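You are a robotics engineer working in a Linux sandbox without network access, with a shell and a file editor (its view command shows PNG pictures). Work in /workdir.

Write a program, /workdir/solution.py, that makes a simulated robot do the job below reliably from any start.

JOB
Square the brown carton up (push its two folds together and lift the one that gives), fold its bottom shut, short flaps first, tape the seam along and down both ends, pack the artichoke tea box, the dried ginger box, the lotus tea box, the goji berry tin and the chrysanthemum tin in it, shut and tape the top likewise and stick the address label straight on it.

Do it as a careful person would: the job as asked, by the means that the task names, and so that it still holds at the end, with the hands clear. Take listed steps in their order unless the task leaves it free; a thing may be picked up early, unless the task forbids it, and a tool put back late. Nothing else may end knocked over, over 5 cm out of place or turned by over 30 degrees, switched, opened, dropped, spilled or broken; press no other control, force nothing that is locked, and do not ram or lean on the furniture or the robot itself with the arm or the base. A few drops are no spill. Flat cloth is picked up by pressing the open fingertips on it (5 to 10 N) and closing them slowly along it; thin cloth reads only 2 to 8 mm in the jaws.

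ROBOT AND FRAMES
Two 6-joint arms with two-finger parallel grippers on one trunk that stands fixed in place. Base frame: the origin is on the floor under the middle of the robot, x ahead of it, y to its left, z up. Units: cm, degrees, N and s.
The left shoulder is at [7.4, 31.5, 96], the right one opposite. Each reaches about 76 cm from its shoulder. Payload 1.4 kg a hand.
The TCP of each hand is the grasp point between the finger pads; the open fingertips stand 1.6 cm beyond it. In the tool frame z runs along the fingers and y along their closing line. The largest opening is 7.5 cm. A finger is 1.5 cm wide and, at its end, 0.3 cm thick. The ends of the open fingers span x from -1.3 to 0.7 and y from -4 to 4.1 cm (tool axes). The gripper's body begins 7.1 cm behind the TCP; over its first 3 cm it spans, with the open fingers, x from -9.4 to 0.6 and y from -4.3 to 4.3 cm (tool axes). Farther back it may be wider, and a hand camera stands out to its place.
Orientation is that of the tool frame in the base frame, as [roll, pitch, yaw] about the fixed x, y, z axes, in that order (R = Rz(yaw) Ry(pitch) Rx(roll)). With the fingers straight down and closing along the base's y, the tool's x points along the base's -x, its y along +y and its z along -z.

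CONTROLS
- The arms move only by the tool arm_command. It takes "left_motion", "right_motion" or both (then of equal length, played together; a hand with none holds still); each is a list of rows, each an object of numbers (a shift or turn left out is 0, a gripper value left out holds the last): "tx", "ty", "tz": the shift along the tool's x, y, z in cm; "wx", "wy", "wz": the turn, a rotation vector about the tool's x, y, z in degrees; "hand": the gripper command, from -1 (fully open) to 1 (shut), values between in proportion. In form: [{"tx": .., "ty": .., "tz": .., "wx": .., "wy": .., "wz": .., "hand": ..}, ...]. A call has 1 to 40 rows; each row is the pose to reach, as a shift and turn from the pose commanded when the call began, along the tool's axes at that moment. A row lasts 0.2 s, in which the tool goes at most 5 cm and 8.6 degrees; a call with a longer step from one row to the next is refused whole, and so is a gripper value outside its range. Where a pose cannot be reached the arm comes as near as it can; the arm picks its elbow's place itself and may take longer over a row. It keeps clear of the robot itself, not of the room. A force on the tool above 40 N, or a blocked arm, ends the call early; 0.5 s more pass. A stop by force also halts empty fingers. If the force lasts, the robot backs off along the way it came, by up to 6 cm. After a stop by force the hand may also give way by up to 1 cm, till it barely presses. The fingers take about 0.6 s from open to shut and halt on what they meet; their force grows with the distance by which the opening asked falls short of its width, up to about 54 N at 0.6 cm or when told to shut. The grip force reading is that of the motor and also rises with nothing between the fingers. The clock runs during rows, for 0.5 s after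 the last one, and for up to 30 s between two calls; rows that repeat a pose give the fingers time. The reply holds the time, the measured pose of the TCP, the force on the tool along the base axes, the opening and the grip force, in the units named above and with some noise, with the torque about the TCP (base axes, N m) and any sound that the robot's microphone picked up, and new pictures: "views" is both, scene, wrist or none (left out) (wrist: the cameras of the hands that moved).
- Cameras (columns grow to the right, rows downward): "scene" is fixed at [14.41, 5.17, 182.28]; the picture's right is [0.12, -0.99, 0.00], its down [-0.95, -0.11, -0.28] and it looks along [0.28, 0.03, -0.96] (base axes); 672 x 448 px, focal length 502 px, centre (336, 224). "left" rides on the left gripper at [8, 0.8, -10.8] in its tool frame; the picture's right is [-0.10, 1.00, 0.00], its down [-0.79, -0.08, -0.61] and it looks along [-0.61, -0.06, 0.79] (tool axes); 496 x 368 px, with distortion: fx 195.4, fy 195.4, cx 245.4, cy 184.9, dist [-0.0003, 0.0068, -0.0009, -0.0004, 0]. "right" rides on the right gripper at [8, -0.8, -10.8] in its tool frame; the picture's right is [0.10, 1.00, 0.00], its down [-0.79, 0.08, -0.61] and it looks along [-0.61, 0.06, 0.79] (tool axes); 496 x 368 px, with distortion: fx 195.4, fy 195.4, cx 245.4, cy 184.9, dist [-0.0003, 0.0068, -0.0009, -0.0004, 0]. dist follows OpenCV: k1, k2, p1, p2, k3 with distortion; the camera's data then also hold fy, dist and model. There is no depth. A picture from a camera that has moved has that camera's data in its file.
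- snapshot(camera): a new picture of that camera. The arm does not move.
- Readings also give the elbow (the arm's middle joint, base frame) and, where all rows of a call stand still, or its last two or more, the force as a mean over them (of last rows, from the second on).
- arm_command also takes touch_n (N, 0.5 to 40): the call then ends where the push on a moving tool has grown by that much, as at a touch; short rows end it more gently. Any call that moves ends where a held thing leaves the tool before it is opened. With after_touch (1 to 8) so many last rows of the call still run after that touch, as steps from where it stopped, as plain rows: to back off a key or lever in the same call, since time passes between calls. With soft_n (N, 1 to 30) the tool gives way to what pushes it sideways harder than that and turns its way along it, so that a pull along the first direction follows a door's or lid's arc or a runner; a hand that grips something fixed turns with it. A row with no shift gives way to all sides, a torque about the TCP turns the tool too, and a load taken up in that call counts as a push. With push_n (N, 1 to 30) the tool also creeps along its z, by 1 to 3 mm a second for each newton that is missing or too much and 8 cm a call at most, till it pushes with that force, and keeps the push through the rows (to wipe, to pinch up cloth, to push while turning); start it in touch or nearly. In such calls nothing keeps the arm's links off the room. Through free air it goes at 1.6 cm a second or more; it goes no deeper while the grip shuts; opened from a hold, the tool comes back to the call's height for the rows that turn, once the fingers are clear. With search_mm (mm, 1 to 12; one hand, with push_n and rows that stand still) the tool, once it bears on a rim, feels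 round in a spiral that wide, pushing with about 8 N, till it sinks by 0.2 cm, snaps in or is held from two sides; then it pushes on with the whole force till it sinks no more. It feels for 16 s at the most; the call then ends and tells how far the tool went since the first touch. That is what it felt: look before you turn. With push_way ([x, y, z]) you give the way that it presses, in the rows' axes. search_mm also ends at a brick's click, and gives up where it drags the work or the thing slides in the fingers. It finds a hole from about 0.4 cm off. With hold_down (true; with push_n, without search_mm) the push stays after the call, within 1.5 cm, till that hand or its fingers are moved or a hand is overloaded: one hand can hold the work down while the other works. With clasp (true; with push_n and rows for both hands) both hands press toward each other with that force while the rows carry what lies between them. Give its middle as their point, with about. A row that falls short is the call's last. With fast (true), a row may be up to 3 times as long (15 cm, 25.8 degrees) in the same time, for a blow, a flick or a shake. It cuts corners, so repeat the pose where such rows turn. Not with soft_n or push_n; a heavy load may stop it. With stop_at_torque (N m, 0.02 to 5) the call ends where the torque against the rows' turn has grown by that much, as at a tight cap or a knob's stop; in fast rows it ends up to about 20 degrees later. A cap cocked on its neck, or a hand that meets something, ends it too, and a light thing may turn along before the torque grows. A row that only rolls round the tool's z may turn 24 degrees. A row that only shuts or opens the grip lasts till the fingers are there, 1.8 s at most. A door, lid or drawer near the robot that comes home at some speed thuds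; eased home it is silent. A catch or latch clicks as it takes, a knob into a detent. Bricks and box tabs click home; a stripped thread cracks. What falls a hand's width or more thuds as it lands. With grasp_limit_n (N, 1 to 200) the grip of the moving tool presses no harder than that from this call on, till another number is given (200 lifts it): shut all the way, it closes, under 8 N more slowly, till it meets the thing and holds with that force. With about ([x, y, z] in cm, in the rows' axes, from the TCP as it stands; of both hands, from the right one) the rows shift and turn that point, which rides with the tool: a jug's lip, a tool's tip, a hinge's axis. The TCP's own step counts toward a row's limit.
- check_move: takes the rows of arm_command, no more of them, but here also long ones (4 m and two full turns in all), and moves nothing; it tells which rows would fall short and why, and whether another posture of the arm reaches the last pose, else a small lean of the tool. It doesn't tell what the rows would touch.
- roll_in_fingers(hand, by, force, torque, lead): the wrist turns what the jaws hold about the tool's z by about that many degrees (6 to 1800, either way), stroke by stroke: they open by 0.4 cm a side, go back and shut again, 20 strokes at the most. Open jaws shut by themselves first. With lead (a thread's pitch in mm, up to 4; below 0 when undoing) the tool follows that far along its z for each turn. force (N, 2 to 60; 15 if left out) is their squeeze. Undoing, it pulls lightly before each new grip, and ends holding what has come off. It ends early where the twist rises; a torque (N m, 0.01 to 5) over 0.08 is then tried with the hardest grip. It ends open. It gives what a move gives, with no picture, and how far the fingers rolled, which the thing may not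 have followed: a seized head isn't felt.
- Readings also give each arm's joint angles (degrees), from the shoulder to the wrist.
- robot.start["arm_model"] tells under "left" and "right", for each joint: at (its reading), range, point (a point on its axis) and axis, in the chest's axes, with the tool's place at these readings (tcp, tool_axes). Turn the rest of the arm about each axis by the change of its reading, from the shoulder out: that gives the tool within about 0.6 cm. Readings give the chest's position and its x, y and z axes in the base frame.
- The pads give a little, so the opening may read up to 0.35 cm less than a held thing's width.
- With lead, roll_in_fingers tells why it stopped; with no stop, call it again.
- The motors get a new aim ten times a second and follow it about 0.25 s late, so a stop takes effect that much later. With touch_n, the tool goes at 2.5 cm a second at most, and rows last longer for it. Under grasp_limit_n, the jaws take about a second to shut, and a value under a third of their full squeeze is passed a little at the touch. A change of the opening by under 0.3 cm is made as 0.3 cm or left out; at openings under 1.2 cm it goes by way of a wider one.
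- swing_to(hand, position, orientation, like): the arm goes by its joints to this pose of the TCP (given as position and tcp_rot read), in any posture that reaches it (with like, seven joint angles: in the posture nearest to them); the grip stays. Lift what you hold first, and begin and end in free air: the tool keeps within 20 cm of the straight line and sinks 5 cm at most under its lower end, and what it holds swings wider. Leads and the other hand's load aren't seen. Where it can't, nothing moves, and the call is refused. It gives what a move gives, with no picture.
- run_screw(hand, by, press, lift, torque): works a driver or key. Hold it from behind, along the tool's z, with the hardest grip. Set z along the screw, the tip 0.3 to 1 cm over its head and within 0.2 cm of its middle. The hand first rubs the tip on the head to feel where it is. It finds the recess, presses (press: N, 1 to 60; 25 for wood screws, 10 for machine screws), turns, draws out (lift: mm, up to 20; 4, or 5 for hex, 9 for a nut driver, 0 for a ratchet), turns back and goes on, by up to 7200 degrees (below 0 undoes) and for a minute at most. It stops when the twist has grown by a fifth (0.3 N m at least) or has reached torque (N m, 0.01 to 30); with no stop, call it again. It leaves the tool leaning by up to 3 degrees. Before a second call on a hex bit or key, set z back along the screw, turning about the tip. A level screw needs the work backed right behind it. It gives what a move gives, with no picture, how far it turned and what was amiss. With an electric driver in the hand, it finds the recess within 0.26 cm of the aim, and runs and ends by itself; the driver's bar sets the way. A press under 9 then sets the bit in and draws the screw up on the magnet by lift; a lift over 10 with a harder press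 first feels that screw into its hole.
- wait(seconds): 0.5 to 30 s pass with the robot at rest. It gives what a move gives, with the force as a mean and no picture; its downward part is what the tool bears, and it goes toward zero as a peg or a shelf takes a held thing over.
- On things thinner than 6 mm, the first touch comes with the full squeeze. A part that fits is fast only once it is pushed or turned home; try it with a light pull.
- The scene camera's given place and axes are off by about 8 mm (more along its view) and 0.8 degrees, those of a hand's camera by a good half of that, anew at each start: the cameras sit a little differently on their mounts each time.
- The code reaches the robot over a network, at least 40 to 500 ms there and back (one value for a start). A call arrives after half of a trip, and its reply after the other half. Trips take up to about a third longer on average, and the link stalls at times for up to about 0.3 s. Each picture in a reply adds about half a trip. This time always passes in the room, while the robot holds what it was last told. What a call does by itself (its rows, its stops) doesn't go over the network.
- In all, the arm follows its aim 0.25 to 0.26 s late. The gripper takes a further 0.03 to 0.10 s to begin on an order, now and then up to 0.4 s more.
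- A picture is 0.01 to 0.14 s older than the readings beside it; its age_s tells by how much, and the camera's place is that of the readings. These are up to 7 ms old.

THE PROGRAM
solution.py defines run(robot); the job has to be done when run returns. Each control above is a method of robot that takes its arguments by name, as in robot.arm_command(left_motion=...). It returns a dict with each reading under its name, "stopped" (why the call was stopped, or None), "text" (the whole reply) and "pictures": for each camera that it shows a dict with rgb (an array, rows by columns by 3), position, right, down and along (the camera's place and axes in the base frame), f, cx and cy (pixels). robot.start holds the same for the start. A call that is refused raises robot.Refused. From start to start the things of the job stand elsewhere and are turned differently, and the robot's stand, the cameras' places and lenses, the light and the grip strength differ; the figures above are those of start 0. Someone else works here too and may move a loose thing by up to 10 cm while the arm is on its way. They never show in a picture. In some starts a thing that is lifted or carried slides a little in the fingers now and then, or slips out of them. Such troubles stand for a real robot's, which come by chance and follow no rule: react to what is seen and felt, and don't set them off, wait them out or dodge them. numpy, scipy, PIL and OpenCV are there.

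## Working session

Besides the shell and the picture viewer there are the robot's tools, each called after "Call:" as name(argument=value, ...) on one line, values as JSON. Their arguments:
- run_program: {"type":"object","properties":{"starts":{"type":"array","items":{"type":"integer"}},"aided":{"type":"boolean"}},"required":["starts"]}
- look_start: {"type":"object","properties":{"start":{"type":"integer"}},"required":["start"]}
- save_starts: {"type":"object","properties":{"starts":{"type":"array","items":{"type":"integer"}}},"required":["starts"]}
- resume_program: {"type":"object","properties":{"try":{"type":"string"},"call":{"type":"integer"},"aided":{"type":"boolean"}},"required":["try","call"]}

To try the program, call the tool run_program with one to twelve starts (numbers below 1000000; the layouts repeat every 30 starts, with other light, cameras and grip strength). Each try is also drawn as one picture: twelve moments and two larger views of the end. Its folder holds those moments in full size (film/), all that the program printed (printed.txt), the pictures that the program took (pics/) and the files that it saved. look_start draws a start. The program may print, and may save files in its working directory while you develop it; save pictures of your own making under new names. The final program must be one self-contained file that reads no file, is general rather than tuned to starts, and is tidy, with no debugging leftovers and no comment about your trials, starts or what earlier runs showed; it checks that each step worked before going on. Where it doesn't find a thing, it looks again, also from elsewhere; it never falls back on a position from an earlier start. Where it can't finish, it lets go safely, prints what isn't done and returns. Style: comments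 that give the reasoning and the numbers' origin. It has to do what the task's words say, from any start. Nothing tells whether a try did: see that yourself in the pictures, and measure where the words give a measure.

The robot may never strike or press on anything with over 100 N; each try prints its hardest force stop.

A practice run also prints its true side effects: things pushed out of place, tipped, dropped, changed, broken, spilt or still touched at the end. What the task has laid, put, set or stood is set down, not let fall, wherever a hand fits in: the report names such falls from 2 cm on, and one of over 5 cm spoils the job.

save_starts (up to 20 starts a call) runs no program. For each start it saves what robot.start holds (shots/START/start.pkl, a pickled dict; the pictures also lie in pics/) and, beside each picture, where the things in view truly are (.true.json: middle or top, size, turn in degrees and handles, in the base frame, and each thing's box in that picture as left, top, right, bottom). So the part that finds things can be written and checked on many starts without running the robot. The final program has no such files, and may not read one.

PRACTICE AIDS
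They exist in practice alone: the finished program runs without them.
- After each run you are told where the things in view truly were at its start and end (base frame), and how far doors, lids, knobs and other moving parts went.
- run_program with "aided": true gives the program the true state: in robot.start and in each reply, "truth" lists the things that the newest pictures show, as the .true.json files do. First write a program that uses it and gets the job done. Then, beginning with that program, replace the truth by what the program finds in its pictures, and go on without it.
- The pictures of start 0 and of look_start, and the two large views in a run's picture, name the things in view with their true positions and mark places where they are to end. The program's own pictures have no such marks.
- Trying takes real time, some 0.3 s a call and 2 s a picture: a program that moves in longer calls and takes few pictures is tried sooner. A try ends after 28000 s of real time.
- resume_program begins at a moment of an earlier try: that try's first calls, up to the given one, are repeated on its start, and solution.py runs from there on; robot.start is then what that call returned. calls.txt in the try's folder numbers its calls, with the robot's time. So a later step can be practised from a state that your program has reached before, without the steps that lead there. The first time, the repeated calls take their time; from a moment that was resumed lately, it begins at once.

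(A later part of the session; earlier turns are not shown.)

```bash
cd /workdir && sed -n 420,830p src/g_job.py
```

```text
        arms.move(right=start @ lifting(0, 0, 4.3, 30, reach), speed=8)
        arms.move(right=start @ lifting(0, 15, 4.3, 30, reach), opening=dict(right=2), speed=8)
        arms.move(right=start @ lifting(0, 30, reach=reach), opening=dict(right=0), rest=3)
        show(self, 'pinch')  #D
        if not 0.1 < arms.width('right') < 0.8:
            raise Trouble('the flap is not between the fingers')
        over, ahead = hanging(reach)
        arms.try_move(right=[start.toward(end @ Pose((ahead - 3) * X), share) @ lifting(over * share, 30 + 57 * share, reach=reach) for share in (0.33, 0.66, 1)]
                      + [end @ (lifting(over, 87, reach=reach) + (ahead, 0, 2.7))], speed=10, rest=3)
        show(self, 'hang', 'red tape gun')  #D
        arms.try_move(right=[(end @ lifting(tilt, 87, reach=reach)).pushing(-1.5 * Z) for tilt in (73, 81, 90)], speed=8)
        show(self, 'down')  #D
        arms.try_move(right=end @ lifting(90, 87, reach=reach), opening=dict(right=2.5), rest=3)
        arms.move(right=end @ lifting(90, 87, 9.5, reach=reach), speed=10)
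        self.carton.place, self.carton.lying = place, False
        self.see(others=self.maybe)
        if self.carton.lying:
            raise Trouble('the carton has not stood up')

    def ease_to_lay(self, start, ends):
        edge, reach = Pose((HIGH + CARD) / 2 * X), HIGH + CARD / 2
        ways = [laying_down(start, end) for end in ends]
        hands = [(s, hand_balls(0), [[point @ clasping(s) for point in way] + [way[-1] @ clasping(s, off=2)] for way in ways]) for s in SIDES]
        lying = self.carton.copy(place=Pose())
        lying.turn_over()
        lift = [('right', hand_balls(5), [edge @ lifting(0, 0, along, 30, reach) for along in (4.3, 10.5)])]
        feet = [(-HIGH / 2 - FLAP, y, 0) for y in (-8, 8)]
        return np.minimum(self.ease(hands), self.ease_at(ends, lift, lying.points(), feet))

    def lay_down(self):
        """Clasp the ends, lift, tip it away and let it down. The hands cannot turn all the way
        with it, so for the last third it stands on its edge and turns between them."""
        if self.carton.lying:
            return
        arms, start = self.arms, self.carton.place
        end, _ = self.best_place(lambda ends: self.ease_to_lay(start, ends), spot(start.p[0] + 6, start.p[1] - 5, -18))
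        self.approach(SHUT, **{s: laying_down(start, end)[0] @ clasping(s, off=2.5) for s in SIDES})
        way, lying = laying_down(self.carton.place, end), self.carton.copy(place=end)
        lying.turn_over()
        self.maybe = [self.carton.copy(), self.carton.copy(place=end @ Pose(-15 * X)), lying.copy()]
        arms.try_move(**{s: [way[0] @ clasping(s, off=0.5), way[0] @ clasping(s, 2), way[0] @ clasping(s, 10.5)] for s in SIDES}, speed=4, rest=2)
        show(self, 'clasp')  #D
        arms.try_move(**{s: [point @ clasping(s, 10.5) for point in way[1:]] for s in SIDES}, speed=7, spin=25)
        film(self); show(self, 'laid')  #D
        arms.move(**{s: [way[-1] @ clasping(s), way[-1] @ clasping(s, off=2.5)] for s in SIDES}, speed=5)
        self.world.carton = lying
        arms.move(**{s: [way[-1] @ clasping(s, off=3) + up * Z for up in (0, 5)] for s in SIDES}, speed=10)
        self.see(others=self.maybe)
        if not self.carton.lying:
            raise Trouble('the carton has not tipped over')

    # ------------------------------------------------------------ folding

    def flap(self, wall):
        return self.carton.flaps['upper', wall]

    def fold_shut(self):
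        """Ends with the right hand holding both long flaps down."""
        self.taped = False
        if min(self.flap('left'), self.flap('right')) < 50 and max(self.flap('near'), self.flap('far')) < 18:
            self.fold_short_flaps()
        self.fold_long_flaps()

    def pinch(self, side, wall):
        """From over a flap's edge."""
        self.arms.move(**{side: [self.carton.rim_at(wall) @ rolling(wall, self.flap(wall), back) for back in (4, 0)]}, speed=7)
        if not 0.1 < self.arms.grip(side, 0) < 0.8:
            raise Trouble('the %s flap is not between the fingers' % wall)
        show(self, 'pinched')  #D

    def roll(self, side, wall, angle, force=0):
        """Turn a pinched flap in. At the end the hand takes up so much of its spring."""
        poses = [rolling(wall, a, force=-3 * Z) for a in np.linspace(self.flap(wall), angle, 5)[1:]]
        if force:
            poses[-1] = rolling(wall, angle, force=-force * flap_normal(wall, angle))
        self.arms.try_move(**{side: [self.carton.rim_at(wall) @ pose for pose in poses]}, speed=6, spin=24)
        self.carton.set_flaps(angle, wall)
        show(self, 'rolled ' + wall)  #D

    def lag(self, side, normal):
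        """How far a fingertip has stayed behind, along a direction in the carton's axes."""
        return (self.arms.tip(side) - self.arms.goal[side] @ TIP) @ self.carton.rim.R @ normal

    def fold_short_flaps(self):
        """Crease each in the fingers: pushed, a new crease shoves the light carton away. Then push both
        at once, so that the pushes cancel, and well past flat: they spring back by two fifths."""
        arms = self.arms
        for wall in ('right', 'left'):
            if self.flap(wall) < 11:
                self.approach(dict(left=4, right=0), left=self.carton.rim_at(wall) @ rolling(wall, self.flap(wall), 5), right=REST['right'])
                self.pinch('left', wall)
                self.carton.place = self.site  # the flap is a handle by which to put it back where there is most room
                rim = self.carton.rim_at(wall)
                arms.try_move(left=rim @ rolling(wall, self.flap(wall)), speed=5, spin=15)
                self.roll('left', wall, 40)
                arms.move(left=[rim @ rolling(wall, angle) for angle in (31, 22)], speed=8, spin=30)
                arms.grip('left', 2.5)
                arms.move(left=rim @ rolling(wall, 22, 4.5), speed=10)
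                self.carton.set_flaps(18, wall)
        before = min(self.flap('left'), self.flap('right'))
        self.approach(SHUT, **{s: self.carton.rim @ folding_short(s, before, off=3.5) for s in SIDES})
        rim, force = self.carton.rim, dict.fromkeys(SIDES, 4.0)
        arms.move(**{s: [rim @ folding_short(s, before, off=off) for off in (1.2, -0.2)] for s in SIDES}, speed=5)
        for angle in (max(45, before + 15), 85, 126):
            for _ in range(3):
                arms.try_move(**{s: [rim @ folding_short(s, a, force[s]) for a in ((before + angle) / 2, angle)] for s in SIDES}, speed=7)
                lags, before = {s: self.lag(s, flap_normal(s, angle)) for s in SIDES}, angle
                force = {s: float(np.clip(force[s] + 1.3 * lags[s], 2, 10)) for s in SIDES}  # the arms give 1 cm to 1.3 N
                show(self, 'short%d' % angle, f1(force.values()))  #D
                if max(lags.values()) < 0.7:
                    break
        arms.move(**{s: [rim @ folding_short(s, 100, force[s] / 2), rim @ folding_short(s, 70), rim @ folding_short(s, 60, off=2),
                         rim @ folding_short(s, 60, off=2) + 6 * Z] for s in SIDES}, speed=10)
        self.carton.set_flaps(66, 'left', 'right')

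    def fold_long_flaps(self):
        """A long flap jams on short flaps that stand up, so the left hand holds those down
        until the near flap lies on them, and then the near flap until the far one is down too."""
        arms, force = self.arms, 6.5
        if self.flap('near') < 36:
            self.approach(dict(left=7.5, right=4), SIDES, left=self.carton.rim @ holding_short(10), right=self.carton.rim @ rolling('near', self.flap('near'), 5))
            if min(self.flap('left'), self.flap('right')) < 45:
                raise Trouble('a short flap has not folded')
            rim = self.carton.rim
            arms.try_move(left=[rim @ holding_short(4), rim @ holding_short(0, 2.5)], speed=7)
            self.pinch('right', 'near')
            self.roll('right', 'near', 40)
            film(self)  #D
            arms.move(left=[rim @ holding_short(2), rim @ holding_short(7)], speed=12)
            self.turn_down('near', force)
        else:
            self.approach(dict(left=0, right=BOTH), left=self.carton.rim @ holding_near(12), right=self.carton.rim @ pressing('near', self.flap('near')) + 5 * Z)
            rim = self.carton.rim
        force = self.press_home('near', force)
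        arms.move(left=[rim @ holding_near(5), rim @ holding_near(1.5)], opening=dict(left=0), speed=12)
        arms.try_move(left=[rim @ holding_near(), rim @ holding_near(0, force + 1)], speed=5)
        far = self.flap('far')
        arms.move(right=[rim @ pressing('near'), rim @ pressing('near') + 9 * Z,
                         rim @ (rolling('far', far, 5) if far < 36 else pressing('far', far) + 4 * Z)], opening=dict(right=4 if far < 36 else BOTH), speed=12)
        self.carton.set_flaps(90, 'left', 'right', 'near')
        self.see(scan=['near'])
        if self.flap('near') < 72:
            raise Trouble('the near flap has come up again')
        if far < 36:
            self.pinch('right', 'far')
            self.turn_down('far', force)
        self.press_home('far', force)
        arms.try_move(left=[rim @ holding_near(), rim @ holding_near(8)], right=self.carton.rim @ pressing('far', 90, 11), speed=8)
        self.carton.set_flaps(90, *OUT)
        self.see(scan=['near', 'far'])
        if min(self.flap('near'), self.flap('far')) < 72:
            raise Trouble('the long flaps are not held down')
        self.carton.set_flaps(90, *OUT)
        self.flaps_held = True

    def turn_down(self, wall, force):
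        """The hand cannot turn all the way with a pinched flap. From 60 degrees on a push no longer shoves
        the carton, so there it opens and turns back, which brings the inner finger out from under the flap."""
        self.roll('right', wall, 60, 0.8 * force)
        for angle, hand, opening in ((60, 32, 1.8), (66, 0, BOTH)):
            self.arms.try_move(right=self.carton.rim @ rolling(wall, angle, 0, -force * flap_normal(wall, angle), hand, opening), opening=dict(right=opening))
        self.carton.set_flaps(66, wall)
        film(self); show(self, 'unrolled')  #D

    def press_home(self, wall, force):
        """Gives the force that it took."""
        start = self.flap(wall)
        way = [(angle, np.interp(angle, (46, 66), (0.3, 1))) for angle in np.linspace(start, 90, 4)]
        for _ in range(3):
            self.arms.try_move(right=[self.carton.rim @ pressing(wall, angle, share * force) for angle, share in way], speed=6)
            lag, way = self.lag('right', Z), way[-1:]
            show(self, wall + '90', '%.1f' % force)  #D
            if lag < 0.4:
                break
            force = min(force + 0.8 + 1.3 * lag, 11)
        if abs(lag) > 1.2:  # it jams, or the finger has slipped off
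            raise Trouble('the %s flap does not go down' % wall)
        return force

    # ------------------------------------------------------------ taping

    def take_gun(self):
        arms = self.arms
        self.reach_for('tape gun', 'left', 5, lambda: [GUN_GRIP + up * Z for up in (9, 4.5, 0)])
        if abs(arms.grip('left', 0, grasp_limit_n=200) - GRIPPED['tape gun']) > 0.5:
            arms.grip('left', 5)
            raise Trouble('the tape gun is not between the fingers')
        self.hold('tape gun', 'left', GUN_GRIP, GUN_BALLS)
        arms.load['left'] = GUN_WEIGHT * Z, GUN_GRIP.inv() @ GUN_BALANCE
        self.eyes.doubt('left arm', (0, 0.7, 0.7, 0.7, 0.3, 0.3))  # the load bends the arm beyond what the motors feel
        arms.move(left=arms.goal['left'] + 9 * Z, speed=10)

    def with_gun(self, y, z, lean, onward=0, down=0):
        """The left hand's pose for a place of the roller, however the gun sits in the fingers."""
        gun = self.world.places['tape gun']
        return self.carton.rim @ (gun_over(y, z, lean) @ gun.inv()).pushing((0, onward, -down), gun.p)

    def gun_aloft(self, y, z, lean):
        return self.carton.rim @ aloft(self.carton.rim.inv() @ self.with_gun(y, z, lean))

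    def roller(self):
        return self.carton.rim.inv() @ self.eyes.place('tape gun').p

    def check_gun(self):
        self.check_held('tape gun')
        found = self.eyes.look_at_held('tape gun', 'scene', 'left')
        show_look(self, 'tape gun')  #D
        far, round_ = (self.world.places['tape gun'] @ GUN_GRIP).gap(Pose())
        if not found or far > 3 or round_ > 15:
            raise Trouble('the tape gun has slid in the fingers')

    def tape(self):
        """A short piece holds the flaps, so that the right hand can get out of the way of the whole strip."""
        if not self.flaps_held and not self.taped:
            self.fold_shut()
        if self.flaps_held or not self.check_tape():
            self.take_gun()
            if self.flaps_held:
                self.tack()
            self.lay_strip()
            self.put_back('tape gun')
            if not self.check_tape():
                raise Trouble('the tape does not cover the seam and both ends')

    def check_flaps(self):
        """The long flaps come up together, and the pictures may show it of only one."""
        self.taped = min(self.flap('near'), self.flap('far')) > 72
        self.carton.set_flaps(90, *OUT)
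        if not self.taped:
            raise Trouble('the tape does not hold the flaps')

    def too_low(self):
        """By how much the roller is lower than the joints tell; for when it bears on the top."""
        return np.clip(self.roller()[2] - TOP, -1, 2)

    def tack(self):
        arms, gun = self.arms, self.with_gun
        self.approach(left=self.gun_aloft(2, TOP + 4, 15))
        self.check_gun()
        arms.try_move(left=[gun(2, TOP + 3, 15), gun(2, TOP + 0.2, 15), gun(2, TOP + 0.5, 15, 0, 5)], speed=(8, 4, 4), rest=2)
        top = TOP + self.too_low()
        arms.try_move(left=[gun(9, top, 18, 1, 5), gun(9.4, top + 1, 18), gun(9.4, top + 13, 20), self.gun_aloft(9.4, TOP + 4, 20)],
                      speed=(4, 4, 8, 14))  # the tape tears on the blade once 12 cm hang free
        arms.move(right=[self.carton.rim @ pressing('far') + up * Z for up in (0, 5)], speed=5)
        self.flaps_held = False
        self.see(scan=['near', 'far'])
        self.check_flaps()

    def run_gun(self, stations, raised=0):
        poses = [self.with_gun(y, z + raised, lean, onward, down) for y, z, lean, onward, down, _ in stations]
        last = [self.gun_aloft(END - 2, TOP + 4, 25)] * (stations is TAPE_LEFT)
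        return self.arms.try_move(left=poses + last, speed=[station[-1] for station in stations] + [16] * len(last))

    def brace(self, before, stretch):
        way = [bracing(before), bracing(before, 1.5)] if before else []
        way += [bracing(stretch, 1.2), bracing(stretch, -0.3), bracing(stretch, 0, 10)]
        self.arms.move(right=[self.carton.rim @ pose for pose in way], speed=7)

    def lay_strip(self):
        """The first two stretches end with the roller on the top, which then bears the gun."""
        arms, before, raised = self.arms, None, 0
        self.approach(dict(right=0), left=self.gun_aloft(-3, TOP + 4, 12), right=self.carton.rim @ bracing('right', 3))
        self.check_gun()
        for stretch, stations in dict(right=TAPE_RIGHT, top=TAPE_TOP, left=TAPE_LEFT).items():
            self.brace(before, stretch)
            done, before = self.run_gun(stations, raised), stretch
            show(self, 'ran ' + stretch, f1(self.roller()))  #D
            self.check_held('tape gun')
            if not done or self.roller()[2] < TOP - 1.8:
                arms.try_move(left=[arms.pose('left') + 12 * Z, self.gun_aloft(0, TOP + 6, 20)], speed=10)  # tears the tape off
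                raise Trouble('the roller has left its way')
            raised = raised or self.too_low()
        arms.move(right=[self.carton.rim @ bracing('left', up) for up in (0, 3)], speed=8)

    def check_tape(self):
        """In turn each hand looks at its end wall; the scene camera sees the top past one or the other."""
        top, tails = np.array([(x, y, CARD / 2) for x in (-0.8, 0.8) for y in range(-10, 11, 2)]), []
        seam = np.full(len(top), np.nan)
        for side in ('right', 'left'):
            wall, rim = OUT[side] * (LONG / 2 + CARD), self.carton.rim
            self.approach(SHUT, ['near', 'far'], **{**REST, side: self.viewpoint(side, rim @ (wall - 2 * Z), rim.R @ OUT[side])})
            self.check_flaps()
            rim = self.carton.rim
            seam = np.fmax(seam, self.eyes.shows('orange', rim @ top, Z))
            tails.append(self.eyes.shows('orange', rim @ (wall + [(x, 0, -z) for x in (-0.6, 0.6) for z in (1, 2, 3)]), rim.R @ OUT[side]))
            note('  tail', side, ''.join('?' if v != v else '%d' % min(9, v * 10) for v in self.eyes.shows('orange', rim @ (wall + [(0, 0, -z) for z in np.arange(0.5, 8, 0.5)]), rim.R @ OUT[side])))  #D
        note('tape', *[''.join('?' if v != v else '%d' % min(9, v * 10) for v in like) for like in (seam, *tails[::-1])])  #D
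        return all((like < 0.3).mean() < 0.15 for like in (seam, *tails))

    # ------------------------------------------------------------ packing

    def pack_next(self):
        """The nearest first, as the hand reaches over its place for the others."""
        shoulder, places = self.arms.chain['left'].points[0], self.world.places
        self.taped = False
        name = min((name for name in GOODS if name not in self.packed), key=lambda name: norm(places[name].p - shoulder))
        if not self.in_carton(name):
            self.put_in(name, SLOTS['box' if GOODS[name] is BOX else 'tin'][sum(GOODS[other] is GOODS[name] for other in self.packed)])
        self.packed.append(name)
        del places[name]  # from here on it is hidden

    def way_to(self, name, pitch):
        """Across a box or a tin, from the easiest side. Out of reach, the hand comes a little
        askew, which the box follows as the fingers shut, and if need be it leans toward it."""
        pose, size = self.world.places[name], GOODS[name]
        yaws = np.add.outer((0, 180), (-20, -10, 0, 10, 20)).ravel() if size is BOX else range(0, 360, 15)
        ways = np.array([(yaw, lean) for yaw in yaws for lean in range(-30, 31, 5)])
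        grasps = [Pose(GRIP_UP * Z, turn(yaw * Z) @ turn(lean * X) @ tool(0, pitch)) @ Pose(PAD * (pitch == 0) * X) for yaw, lean in ways]
        leads = [[grasp @ Pose(-7 * Z) + 3 * Z, grasp + 4.5 * Z, grasp] for grasp in grasps]  # the camera looks along the fingers
        poses = [pose @ step for lead in leads for step in (*lead, lead[-1] + 7 * Z)]
        blocks = self.world.room(without=[name]) + list(self.carton.plates().values())
        eases = self.arms.ease('left', poses, blocks, hand_balls(size[1] + 1.6)).reshape(-1, 4).min(1)
        pick = int(np.argmax(np.minimum(eases, 1.5) - 0.04 * abs(ways[:, 1]) - 0.015 * abs(wrap(ways[:, 0], 180)) * (size is BOX)))
        note('grasp', name, ways[pick], 'ease %.1f' % eases[pick])  #D
        return leads[pick]

    def in_carton(self, name):
        x, y, z = self.carton.rim.inv() @ self.world.places[name].p
        return name in GOODS and abs(x) < WIDE / 2 and abs(y) < LONG / 2 and z < 0

    def put_in(self, name, slot):
        arms, world = self.arms, self.world
        arms.travel(right=REST['right'])
        grip = self.reach_for(name, 'left', 7.2, lambda: self.way_to(name, slot[2]))
        width = arms.grip('left', 0, grasp_limit_n=12)
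        if not 3.6 < width < 6.2:
            arms.grip('left', 7.2, grasp_limit_n=200)
            raise Trouble('the %s is not between the fingers' % name)
        show(self, 'grip', name)  #D
        self.hold(name, 'left', grip, beads(*np.outer((-1, 1), X) * (GOODS[name][0] - GRIPPED[name]) / 2, 2.9, 2))
        arms.try_move(left=arms.goal['left'] + 7 * Z, speed=10)
        self.check_held(name)
        self.approach(left=self.carton.rim @ packing(slot, OVER_FLAPS))
        self.check_held(name)
        rim = self.carton.rim
        arms.try_move(left=[rim @ packing(slot, up) for up in (OVER_FLAPS - 1, 11, 5)], speed=10)
        film(self); show(self, 'in', name)  #D
        arms.try_move(left=rim @ packing(slot, -0.4), speed=5, rest=1)
        show(self, 'set', name)  #D
        self.release(name, rim @ Pose([slot[0], slot[1], FLOOR + BOX[2] / 2], turn(90 * Z)))
        arms.grip('left', max(arms.width('left'), GRIPPED[name]) + 0.8, grasp_limit_n=200)
        arms.try_move(left=[rim @ packing(slot, up) for up in (5, 11, OVER_FLAPS)], speed=12)
        self.eyes.look_at(name, 'scene', 'left', within=5); show_look(self, name); show(self, 'out', name)  #D

    # ------------------------------------------------------------ the label

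    def way_to_label(self):
        blocks = self.world.room(without=['address label', 'label feeder']) + list(self.carton.plates().values())
        poses = [self.world.places['address label'] @ (grip + shift) for grip in LABEL_GRIPS for shift in (0 * X, -4 * X, 8 * Z - 4 * X)]
        eases = self.arms.ease('right', poses, blocks, hand_balls(3)).reshape(-1, 3).min(1)
        note('grasp label', int(np.argmax(np.minimum(eases, 1.5))), 'ease %.1f' % eases.max())  #D
        return [LABEL_GRIPS[int(np.argmax(np.minimum(eases, 1.5)))] - back * X for back in (4.5, 2, 0)]

    def take_label(self):
        arms, name = self.arms, 'address label'
        arms.travel(left=REST['left'])
        grip = self.label_grip = self.reach_for(name, 'right', 3.5, self.way_to_label)
        label = self.world.places[name]
        arms.grip('right', 0)
        show(self, 'label', name)  #D
        arms.try_move(right=[label @ (grip + shift) for shift in ((-0.5, 0, 1.5), (-2, 0, 5), (-4, 0, 9))], speed=5)
        self.hold(name, 'right', tilted(grip, 102), np.vstack([beads((-4, y, 0), (4.5, y, 0), 2, 3) for y in (-2, 2)]))  # it droops by 12 degrees
        self.eyes.doubt(name, (0.5, 0.5, 0.5, 8, 0, 3))
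        show(self, 'peeled', name)  #D
        self.eyes.take('scene', 'right')
        bare = self.eyes.shows('dark', label @ np.array([(x, y, 0) for x in (1, 3, 5) for y in (-2.5, 0, 2.5)]), Z)
        note('feeder', bare.round(1))  #D
        if (bare > 0.5).sum() < 3 <= (bare < 0.5).sum():
            self.release(name, label)
            raise Trouble('the label is still on the feeder')

    def stick_label(self):
        """The label clings to the lower finger, so the left hand holds it down while that one draws out."""
        arms, name = self.arms, 'address label'
        if name not in self.world.holder:
            self.take_label()
        grip = self.label_grip
        self.approach(dict(left=0), left=self.carton.rim @ smoothing(9, 0, 7), right=self.carton.rim @ labelling(grip, 10))
        rim = self.carton.rim
        show(self, 'over', name)  #D
        arms.try_move(right=[rim @ labelling(grip, up) for up in (4, 2, 1, 0)], speed=5)
        film(self, 'scene', 'left'); show(self, 'down', name)  #D
        arms.try_move(left=[rim @ smoothing(3, 0, 3), rim @ smoothing(3, 0), rim @ smoothing(3, 0, 0, 6)], speed=6, rest=2)
        show(self, 'held', name)  #D
        arms.try_move(right=rim @ labelling(grip, 0.5), opening=dict(right=1.2), rest=2)
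        arms.try_move(right=[rim @ Pose(shift) @ labelling(grip, 0.5) for shift in ((0, -3, 0.2), (0, -6, 1.5), (0, -8, 6))], speed=4)
        self.release(name, rim @ LABEL_PLACE)
        arms.try_move(left=[rim @ smoothing(3, 0), rim @ smoothing(3, 0, 4)], speed=8)
        film(self, 'scene', 'left', 'right'); show(self, 'free', name)  #D

    def smooth_label(self):
        """By dabs: a rubbing fingertip would drag the carton along."""
        arms, name = self.arms, 'address label'
        self.approach(SHUT, left=self.carton.rim @ smoothing(3, 0, 5), right=REST['right'])
        rim = self.carton.rim
        arms.move(left=[rim @ smoothing(*dab, up, force) for dab in DABS for up, force in ((1.2, 0), (0, 6), (0, 6), (1.2, 0))], speed=8)
        show(self, 'smoothed', name)  #D
        arms.move(left=rim @ smoothing(0, 0, 8))
        self.approach(**REST)
        self.world.places[name] = self.carton.rim @ LABEL_PLACE
        found = self.eyes.look_at(name, *CAMERAS, within=5)
        show_look(self, name)  #D
        off, crooked = (self.carton.rim @ LABEL_PLACE).gap(self.world.places[name])
        note('label off %.1f crooked %.1f' % (off, crooked), found)  #D
        if not found or off > 3 or crooked > 8:
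            raise Trouble('the label does not lie straight on the carton')
```

```bash
cd /workdir && cat src/a_geom.py src/b_arm.py src/c_move.py
```

```text
import collections
import copy
import functools
import itertools
import math
import re

import cv2
import numpy as np
from scipy.spatial import ConvexHull
from scipy.spatial.transform import Rotation

SIDES = ('left', 'right')
X, Y, Z = np.eye(3)


def vec(*v):
    return np.array(v, float)


def norm(v):
    return float(np.linalg.norm(v))


def unit(v):
    return np.asarray(v, float) / norm(v)


def sin(deg):
    return math.sin(math.radians(deg))


def cos(deg):
    return math.cos(math.radians(deg))


def wrap(deg, period=360):
    return (deg + period / 2) % period - period / 2


def heading(v):
    return math.degrees(math.atan2(v[1], v[0]))


def turn(v):
    """Rotation matrix of a rotation vector in degrees."""
    return cv2.Rodrigues(np.radians(np.asarray(v, float)))[0]


def turn_of(R):
    return np.degrees(Rotation.from_matrix(R).as_rotvec())


def nearest_rotation(M):
    u, _, vt = np.linalg.svd(M)
    return u @ vt


def frame(z, y):
    """Axes with z as given and y as near to the given one as it can be."""
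    z = unit(z)
    x = unit(np.cross(y, z))
    return np.column_stack([x, np.cross(z, x), z])


def tool(yaw=0, pitch=0, roll=0, spin=0):
    """Fingers down, then spun about themselves, raised to point ahead (pitch),
    leaned to point to the left (roll) and turned about the vertical (yaw)."""
    return turn(yaw * Z) @ turn(roll * X) @ turn(-pitch * Y) @ frame(-Z, Y) @ turn(spin * Z)


class Pose:
    """A place and its axes; 'a @ b' is b, given in a's axes."""

    def __init__(self, p=(0, 0, 0), R=None):
        self.p = np.array(p, float)
        self.R = np.eye(3) if R is None else R
        self.push = None

    def pushing(self, force, at=None):
        """This pose for a hand that is to push with a force (in the pose's outer axes) at a point of the tool."""
        pose = Pose(self.p, self.R)
        pose.push = (np.asarray(force, float), TIP if at is None else at)
        return pose

    def __matmul__(self, other):
        if isinstance(other, Pose):
            pose = Pose(self.p + self.R @ other.p, self.R @ other.R)
            pose.push = other.push and (self.R @ other.push[0], other.push[1])
            return pose
        return self.p + np.asarray(other, float) @ self.R.T

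    def __add__(self, shift):
        return Pose(self.p + shift, self.R)

    def __sub__(self, shift):
        return Pose(self.p - shift, self.R)

    def inv(self):
        return Pose(-self.R.T @ self.p, self.R.T)

    def toward(self, other, share):
        return Pose(self.p + share * (other.p - self.p), self.R @ turn(share * turn_of(self.R.T @ other.R)))

    def gap(self, other):
        return norm(other.p - self.p), norm(turn_of(self.R.T @ other.R))


TIP = vec(0, 0, 1.6)  # the fingertips in the tool frame


def tip_at(point, R):
    return Pose(point - R @ TIP, R)


# ---------------------------------------------------------------- the arms' shape and reach

JOINTS = [0, 1, 3, 4, 5, 6]  # the third of the seven readings belongs to no joint
SQUARE = vec(0, 0, 90, 0, 90, 0)  # the posture with the upper arm upright and the rest pointing ahead
WRIST = vec(-4.45, 0, -16.7)  # where the last two axes cross, in the tool frame (arm model)


def beads(a, b, radius, count):
    """Balls (x, y, z, radius) in a row."""
    return np.c_[np.linspace(a, b, count), np.full(count, radius)]


def hand_balls(opening):
    """The gripper in its tool frame: two wedge-shaped fingers, the body and the camera on its stalk."""
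    balls = [beads((8, 0, -10.8), (9, 0, -12.2), 2, 2), beads((1, 0, -13), (6, 0, -13), 1, 3)]
    for s in (1, -1):
        y = s * opening / 2
        balls += [beads((-0.3, y, 1.1), (-0.3, y + s, -6), 0.8, 5), beads((-1.6, y, -0.8), (-7.6, y + s, -6), 0.8, 5),
                  beads((-8.2, 3.4 * s, -7.8), (-0.7, 3.3 * s, -8.3), 1.6, 4), [(-7.9, 3.4 * s, -7.6, 2.2)]]
    return np.vstack(balls)


class Chain:
    """Kinematics of one arm, from the robot's own arm model. Joint angles come in rows."""

    def __init__(self, start, side):
        model, chest = start['arm_model'][side], np.array(start['chest position'])
        self.zero = np.array(model['at'])[JOINTS]
        self.low, self.high = np.array(model['range'])[JOINTS].T
        self.points = np.array(model['point'])[JOINTS] + chest
        self.axes = np.array([unit(model['axis'][j]) for j in JOINTS])
        self.tcp = Pose(np.array(model['tcp']) + chest, nearest_rotation(np.array(model['tool_axes']).T))
        self.points, self.axes, self.tcp, self.zero = *self.links(SQUARE), self.pose(SQUARE), SQUARE
        _, shoulder, elbow, bend, _, _ = self.points
        wrist = self.tcp @ WRIST
        self.upper, self.fore, self.stub = norm(elbow - shoulder), norm(bend - elbow), norm(wrist - bend)
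        self.straight = math.degrees(math.asin((bend - elbow)[2] / self.fore))
        self.low[2] = self.straight + 10  # the elbow keeps some bend, so that it can still give
        # The links as the scene camera shows them, by the joint that each one follows.
        self.balls = {1: beads(shoulder + 9 * Z, elbow, 4.5, 4),
                      2: beads(elbow + [3, 0, 5], bend, 4, 6),
                      3: beads(wrist + 6 * Z, wrist, 3.6, 2),
                      4: beads(wrist + 3 * X, wrist + 6 * X, 3.4, 2)}

    def frames(self, Q):
        """For each joint, how its link has turned and shifted from the square posture."""
        angles = np.radians(np.atleast_2d(Q) - self.zero)[:, :, None, None]
        R, t, frames = np.eye(3), np.zeros(3), []
        for j, (point, axis) in enumerate(zip(self.points, self.axes)):
            K = np.cross(np.eye(3), axis)
            own = np.eye(3) + np.sin(angles[:, j]) * K + (1 - np.cos(angles[:, j])) * (K @ K)
            t, R = t + (R @ (point - own @ point)[..., None])[..., 0], R @ own
            frames.append((R, t))
        return frames

    def links(self, q):
        frames = self.frames(q)
        return (np.array([R[0] @ point + t[0] for (R, t), point in zip(frames, self.points)]),
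                np.array([R[0] @ axis for (R, _), axis in zip(frames, self.axes)]))

    def poses(self, Q):
        return [Pose(t, R) @ self.tcp for R, t in zip(*self.frames(Q)[-1])]

    def pose(self, q):
        return self.poses(q)[0]

    def solve(self, poses):
        """Joint angles for poses, elbow up. A pose too far away gets a straight elbow."""
        R, wrist = np.array([p.R for p in poses]), np.array([p @ WRIST for p in poses]) - self.points[0]
        base = np.arctan2(wrist[:, 1], wrist[:, 0])
        out = np.c_[np.cos(base), np.sin(base), 0 * base]
        along = R[:, :, 2]
        pitch = np.arctan2(-along[:, 2], (along * out).sum(1))
        sway = np.arcsin(np.clip((along * np.cross(Z, out)).sum(1), -1, 1))
        under = -np.sin(pitch)[:, None] * out - np.cos(pitch)[:, None] * Z
        roll = np.arctan2((np.cross(R[:, :, 0], under) * along).sum(1), (R[:, :, 0] * under).sum(1))
        shoulder = self.points[1] - self.points[0]
        r = np.hypot(*wrist.T[:2]) - shoulder[0] - self.stub * np.cos(pitch)
        z = wrist[:, 2] - shoulder[2] + self.stub * np.sin(pitch)
        bend = np.arccos(np.clip((r * r + z * z - self.upper ** 2 - self.fore ** 2) / (2 * self.upper * self.fore), -1, 1))
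        lean = np.arctan2(r, z) - np.arctan2(self.fore * np.sin(bend), self.upper + self.fore * np.cos(bend))
        elbow = bend + math.radians(self.straight)
        sense = np.sign(self.axes[0, 2])  # the two arms count these three joints as mirror images
        return np.degrees(np.c_[sense * base, lean, elbow, pitch - lean - elbow + np.pi / 2, np.pi / 2 - sense * sway, -sense * roll])

    def margin(self, Q):
        """Degrees left to the nearest joint limit."""
        return np.minimum(Q - self.low, self.high - Q).min(-1)

    def body(self, Q, hand):
        """The arm's balls and those given in the tool frame, as (postures, balls, 4)."""
        frames = self.frames(Q)
        parts = [*self.balls.items(), (5, np.c_[self.tcp @ hand[:, :3], hand[:, 3]])]
        centres = np.concatenate([b[:, :3] @ frames[j][0].transpose(0, 2, 1) + frames[j][1][:, None] for j, b in parts], 1)
        radii = np.concatenate([b[:, 3] for _, b in parts])
        return np.dstack([centres, np.broadcast_to(radii, centres.shape[:2])])


class Block:
    """A box to keep clear of: its middle's pose and its size."""

    def __init__(self, pose, size):
        self.pose, self.half = pose, np.asarray(size, float) / 2

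    def gap(self, balls):
        d = abs(self.pose.inv() @ balls[..., :3]) - self.half
        return (np.linalg.norm(np.maximum(d, 0), axis=-1) + np.minimum(d.max(-1), 0) - balls[..., 3]).min(-1)


def gap_between(a, b):
    """The least gap between two sets of balls, posture by posture."""
    squares = (a[..., :3] ** 2).sum(-1)[:, :, None] + (b[..., :3] ** 2).sum(-1)[:, None] - 2 * a[..., :3] @ b[..., :3].transpose(0, 2, 1)
    return (np.sqrt(np.maximum(squares, 0)) - a[:, :, None, 3] - b[:, None, :, 3]).min((1, 2))


# ---------------------------------------------------------------- moving the arms

STIFFNESS = vec(80, 80, 80, 10, 10, 10)  # N m per radian, from how far the tool gives under a known force
ROW_S = 0.2
CLEAR, APART = 3, 7  # gaps kept on the way: to things, and between the arms (the robot itself halts at 5)


class Trouble(Exception):
    """A step has not worked."""


def other(side):
    return 'right' if side == 'left' else 'left'


class Arms:
    """Moves the arms to poses in the base frame. The joints are soft, so the pose sent (the
    aim) lies beyond the pose wanted (the goal) by what the push and the load will bend them."""

    def __init__(self, robot, obstacles):
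        self.robot, self.obstacles, self.reply = robot, obstacles, robot.start
        self.chain = {s: Chain(robot.start, s) for s in SIDES}
        self.fault = {s: np.zeros(6) for s in SIDES}  # what the joints' readings are off by; the cameras find it
        self.read = {s: self.reading(s) for s in SIDES}
        self.goal, self.aim = dict(self.read), dict(self.read)
        self.adrift = set()  # arms whose aim the robot has changed on its own
        self.load = dict.fromkeys(SIDES)  # a weight as an upward force, and its point in the tool frame
        self.held = dict.fromkeys(SIDES, np.zeros((0, 4)))  # balls in the tool frame
        self.dice = np.random.default_rng(0)

    def call(self, control, **args):
        self.reply = getattr(self.robot, control)(**args)
        self.read = {s: self.reading(s) for s in SIDES}
        trace(self, control, self.reply)  #D
        return self.reply

    def reading(self, side):
        angles = self.reply[side + '_tcp_rot']
        return Pose(self.reply[side + '_position'], Rotation.from_euler('xyz', angles, degrees=True).as_matrix())

    def pose(self, side):
        """Where the tool truly is."""
        chain, q = self.chain[side], np.array(self.reply[side + '_joint angles'])[JOINTS]
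        read, true = chain.poses([q, q + self.fault[side]])
        return true @ read.inv() @ self.read[side]

    def tip(self, side):
        return self.pose(side) @ TIP

    def width(self, side):
        return self.reply[side + '_width']

    def hand(self, side):
        return np.vstack([hand_balls(self.width(side)), self.held[side]])

    def balls(self, side, pose):
        return self.chain[side].body(self.chain[side].solve([pose]), self.hand(side))

    def aims(self, side, goals):
        chain, aims = self.chain[side], []
        for goal, q in zip(goals, chain.solve(goals)):
            now, bend = chain.pose(q), -self.fault[side]
            for force, at in filter(None, (goal.push, self.load[side])):
                points, axes = chain.links(q)
                bend = bend + np.degrees(np.cross(axes, (now @ at - points) / 100) @ force / STIFFNESS)
            aims.append(chain.pose(q + bend) @ now.inv() @ goal)
        return aims

    def move(self, **args):
        if not self.try_move(**args):
            raise Trouble('an arm was held up')

    def try_move(self, speed=20, spin=40, opening=None, late=False, rest=0, **args):
        """Straight lines through the poses given as left= and right= (cm/s, for all or for each; degrees/s), then so
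        many rows of rest. The fingers take their opening at once, or late. Tells whether the arms went all the way."""
        goals = {s: args.pop(s) for s in SIDES if s in args}
        goals = {s: [g] if isinstance(g, Pose) else g for s, g in goals.items()}
        ways = {s: self.aims(s, g) for s, g in goals.items()}
        rows = {s: [self.aim[s]] for s in ways}
        for k, pace in enumerate(np.broadcast_to(speed, max(map(len, ways.values())))):
            legs = {s: (rows[s][-1], way[min(k, len(way) - 1)]) for s, way in ways.items()}
            far, round_ = np.max([a.gap(b) for a, b in legs.values()], axis=0)
            count = max(1, math.ceil(max(far / pace, round_ / spin) / ROW_S - 1e-6))
            for s, (a, b) in legs.items():
                rows[s] += [a.toward(b, (i + 1) / count) for i in range(count)]
        rows = {s: r[1:] + r[-1:] * rest for s, r in rows.items()}
        count = len(next(iter(rows.values())))
        for first in range(0, count, 40):
            part = {s: r[first:first + 40] for s, r in rows.items()}
            reply = self.call('arm_command', **{s + '_motion': [self.row(s, pose, None if late and k < count - 3 else opening)
                                                                for k, pose in enumerate(part[s], first)] for s in part}, **args)
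            self.goal.update({s: goals[s][-1] for s in part})
            self.aim.update({s: part[s][-1] for s in part})
            if reply['stopped'] or 'out of reach' in reply['text']:
                for s in SIDES if reply['stopped'] else part:
                    self.lose_aim(s, part.get(s), reply)
                return False
        return True

    def lose_aim(self, side, rows, reply):
        """After a stop the robot keeps both tools where they are; after a row out of reach, it aims about at that row."""
        short = re.search(r'out of reach[^\n]*?row (\d+)', reply['text'])
        self.goal[side] = self.pose(side)
        if short and not reply['stopped']:
            self.aim[side] = rows[min(max(int(short[1]) - 2, 0), len(rows) - 1)]
        else:
            self.aim[side], = self.aims(side, [self.goal[side]])
        self.adrift.add(side)

    def row(self, side, pose, opening):
        step = self.aim[side].inv() @ pose
        row = dict(zip(('tx', 'ty', 'tz', 'wx', 'wy', 'wz'), map(float, np.r_[step.p, turn_of(step.R)].round(4))))
        if opening and side in opening:
            row['hand'] = float(np.clip(1 - 2 * opening[side] / 7.5, -1, 1))
        return row

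    def grip(self, side, opening, **args):
        """Under a force limit the fingers creep, so this waits till they are there or stand still."""
        for _ in range(5):
            before = self.width(side)
            self.try_move(**{side: self.goal[side]}, opening={side: opening}, rest=2, **args)
            if min(abs(self.width(side) - before) - 0.1, abs(self.width(side) - opening) - 0.5) < 0:
                break
        return self.width(side)

    def wait(self, seconds):
        self.call('wait', seconds=seconds)

    def regain_aim(self, side):
        """Rows count from the robot's aim; swing_to sets that outright. Only in free air."""
        aim, = self.aims(side, [self.goal[side]])
        self.adrift.discard(side)
        try:
            self.call('swing_to', hand=side, position=aim.p.tolist(),
                      orientation=Rotation.from_matrix(aim.R).as_euler('xyz', degrees=True).tolist(),
                      like=self.reply[side + '_joint angles'])
            self.aim[side] = aim
        except self.robot.Refused:
            self.aim[side], = self.aims(side, [self.pose(side)])

    def travel(self, opening=None, **goals):
        """Through free air to these poses, round whatever is in the way; both arms at once where they can.
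        The fingers move only at the end, lest they shut on something in passing."""
        for _ in range(3):
            for side in sorted(self.adrift & set(goals)):
                self.regain_aim(side)
            blocks = self.obstacles()
            if len(goals) == 2 and self.together(goals, blocks, opening):
                return
            order = sorted(goals, key=lambda s: -gap_between(self.balls(s, goals[s]), self.balls(other(s), self.goal[other(s)]))[0])
            if all(self.follow({s: self.route(s, goals[s], blocks, self.balls(other(s), self.goal[other(s)]))}, opening) for s in order):
                return
            for side in sorted(self.adrift & set(goals)):
                self.try_move(**{side: self.pose(side) + 2 * Z}, speed=8)
        raise Trouble('an arm cannot get where it has to go')

    def together(self, goals, blocks, opening):
        routes = {s: self.route(s, goals[s], blocks, None) for s in SIDES}
        count = max(rows[-1] for _, rows, _ in routes.values())
        left, right = (self.chain[s].body(resample(*routes[s][:2], count), self.hand(s)) for s in SIDES)
        gaps = gap_between(left, right)
        return gaps.min() > min(APART, gaps[0], gaps[-1]) - 0.5 and self.follow(routes, opening)

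    def follow(self, routes, opening):
        count = max(rows[-1] for _, rows, _ in routes.values())
        ways = {s: self.chain[s].poses(resample(Q, rows, count))[1:-1] + [goal] for s, (Q, rows, goal) in routes.items()}
        return self.try_move(**ways, speed=24, spin=42, opening=opening, late=True)

    def route(self, side, goal, blocks, other_arm):
        """The way on which the joints turn evenly if that is free, else the best of many ways
        over two points in between. Gives postures, the rows it takes to get to each, and the goal."""
        chain, start = self.chain[side], self.goal[side]
        ends = chain.solve([start, goal])
        best = np.linspace(*ends, 4)
        cost, = self.shortfall(side, best[None], blocks, other_arm)
        for spread in (6, 10, 14, 5, 3):
            if cost <= 0:
                break
            shifts = self.dice.normal(0, spread / 2, (40, 2, 3)) + [0, 0, 0.7 * spread]
            if spread > 5:
                bases = [start.toward(goal, share) for pair in self.dice.uniform(0, 0.35, (40, 2)) for share in (pair[0], 1 - pair[1])]
            else:
                bases, shifts = chain.poses(best[1:3]) * 40, shifts - [0, 0, 0.5 * spread]
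            vias = chain.solve([base + shift for base, shift in zip(bases, shifts.reshape(-1, 3))])
            vias = np.clip(vias, chain.low + 4, chain.high - 4).reshape(40, 2, 6)
            ways = np.concatenate([np.tile(ends[0], (40, 1, 1)), vias, np.tile(ends[1], (40, 1, 1))], 1)
            costs = self.shortfall(side, ways, blocks, other_arm)
            pick = np.argmin(costs + 1e-4 * np.linalg.norm(np.diff(ways, axis=1), axis=2).sum(1))
            if costs[pick] < cost:
                best, cost = ways[pick], costs[pick]
        if cost > 0: note('route', side, 'short by %.1f' % cost)  #D
        Q = np.vstack([np.linspace(a, b, 12, endpoint=False) for a, b in zip(best, best[1:])] + [ends[1:]])
        poses = chain.poses(Q)
        steps = [a.gap(b) for a, b in zip(poses, poses[1:])]
        return Q, np.cumsum([0] + [max(far / 4.2, round_ / 7.6, 1e-6) for far, round_ in steps]), goal

    def shortfall(self, side, ways, blocks, other_arm):
        """By how much each way comes too near to anything. Near its ends it may be as near as they are."""
        shares = np.linspace(0, 1, 9, endpoint=False)[:, None]
        Q = (ways[:, :-1, None] * (1 - shares) + ways[:, 1:, None] * shares).reshape(len(ways), -1, 6)
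        Q = np.concatenate([Q, ways[:, -1:]], 1)
        balls = self.chain[side].body(Q.reshape(-1, 6), self.hand(side))[:, 4:]
        gaps = [block.gap(balls) - CLEAR for block in blocks]
        if other_arm is not None:
            gaps.append(gap_between(balls, other_arm) - APART)
        gaps = np.reshape(gaps, (-1, *Q.shape[:2]))
        places = balls[:, :, :3].mean(1).reshape(*Q.shape[:2], 3)
        wanted = np.minimum(0, np.minimum(*(gaps[..., k, None] + 0.1 * np.linalg.norm(places - places[:, k, None], axis=2) for k in (0, -1))))
        return np.maximum(wanted - 0.4 - gaps, 0).max((0, 2))

    def ease(self, side, poses, blocks, hand):
        """How comfortable poses are: the gap to things in cm, or less if a joint is near its end (8 degrees count 1 cm)."""
        chain = self.chain[side]
        Q = chain.solve(poses)
        balls = chain.body(Q, hand)[:, 4:]
        return np.min([chain.margin(Q) / 8] + [block.gap(balls) for block in blocks], axis=0)


def resample(Q, rows, count):
    at = np.linspace(0, rows[-1], max(2, math.ceil(count) + 1))
    return np.column_stack([np.interp(at, rows, q) for q in Q.T])
```

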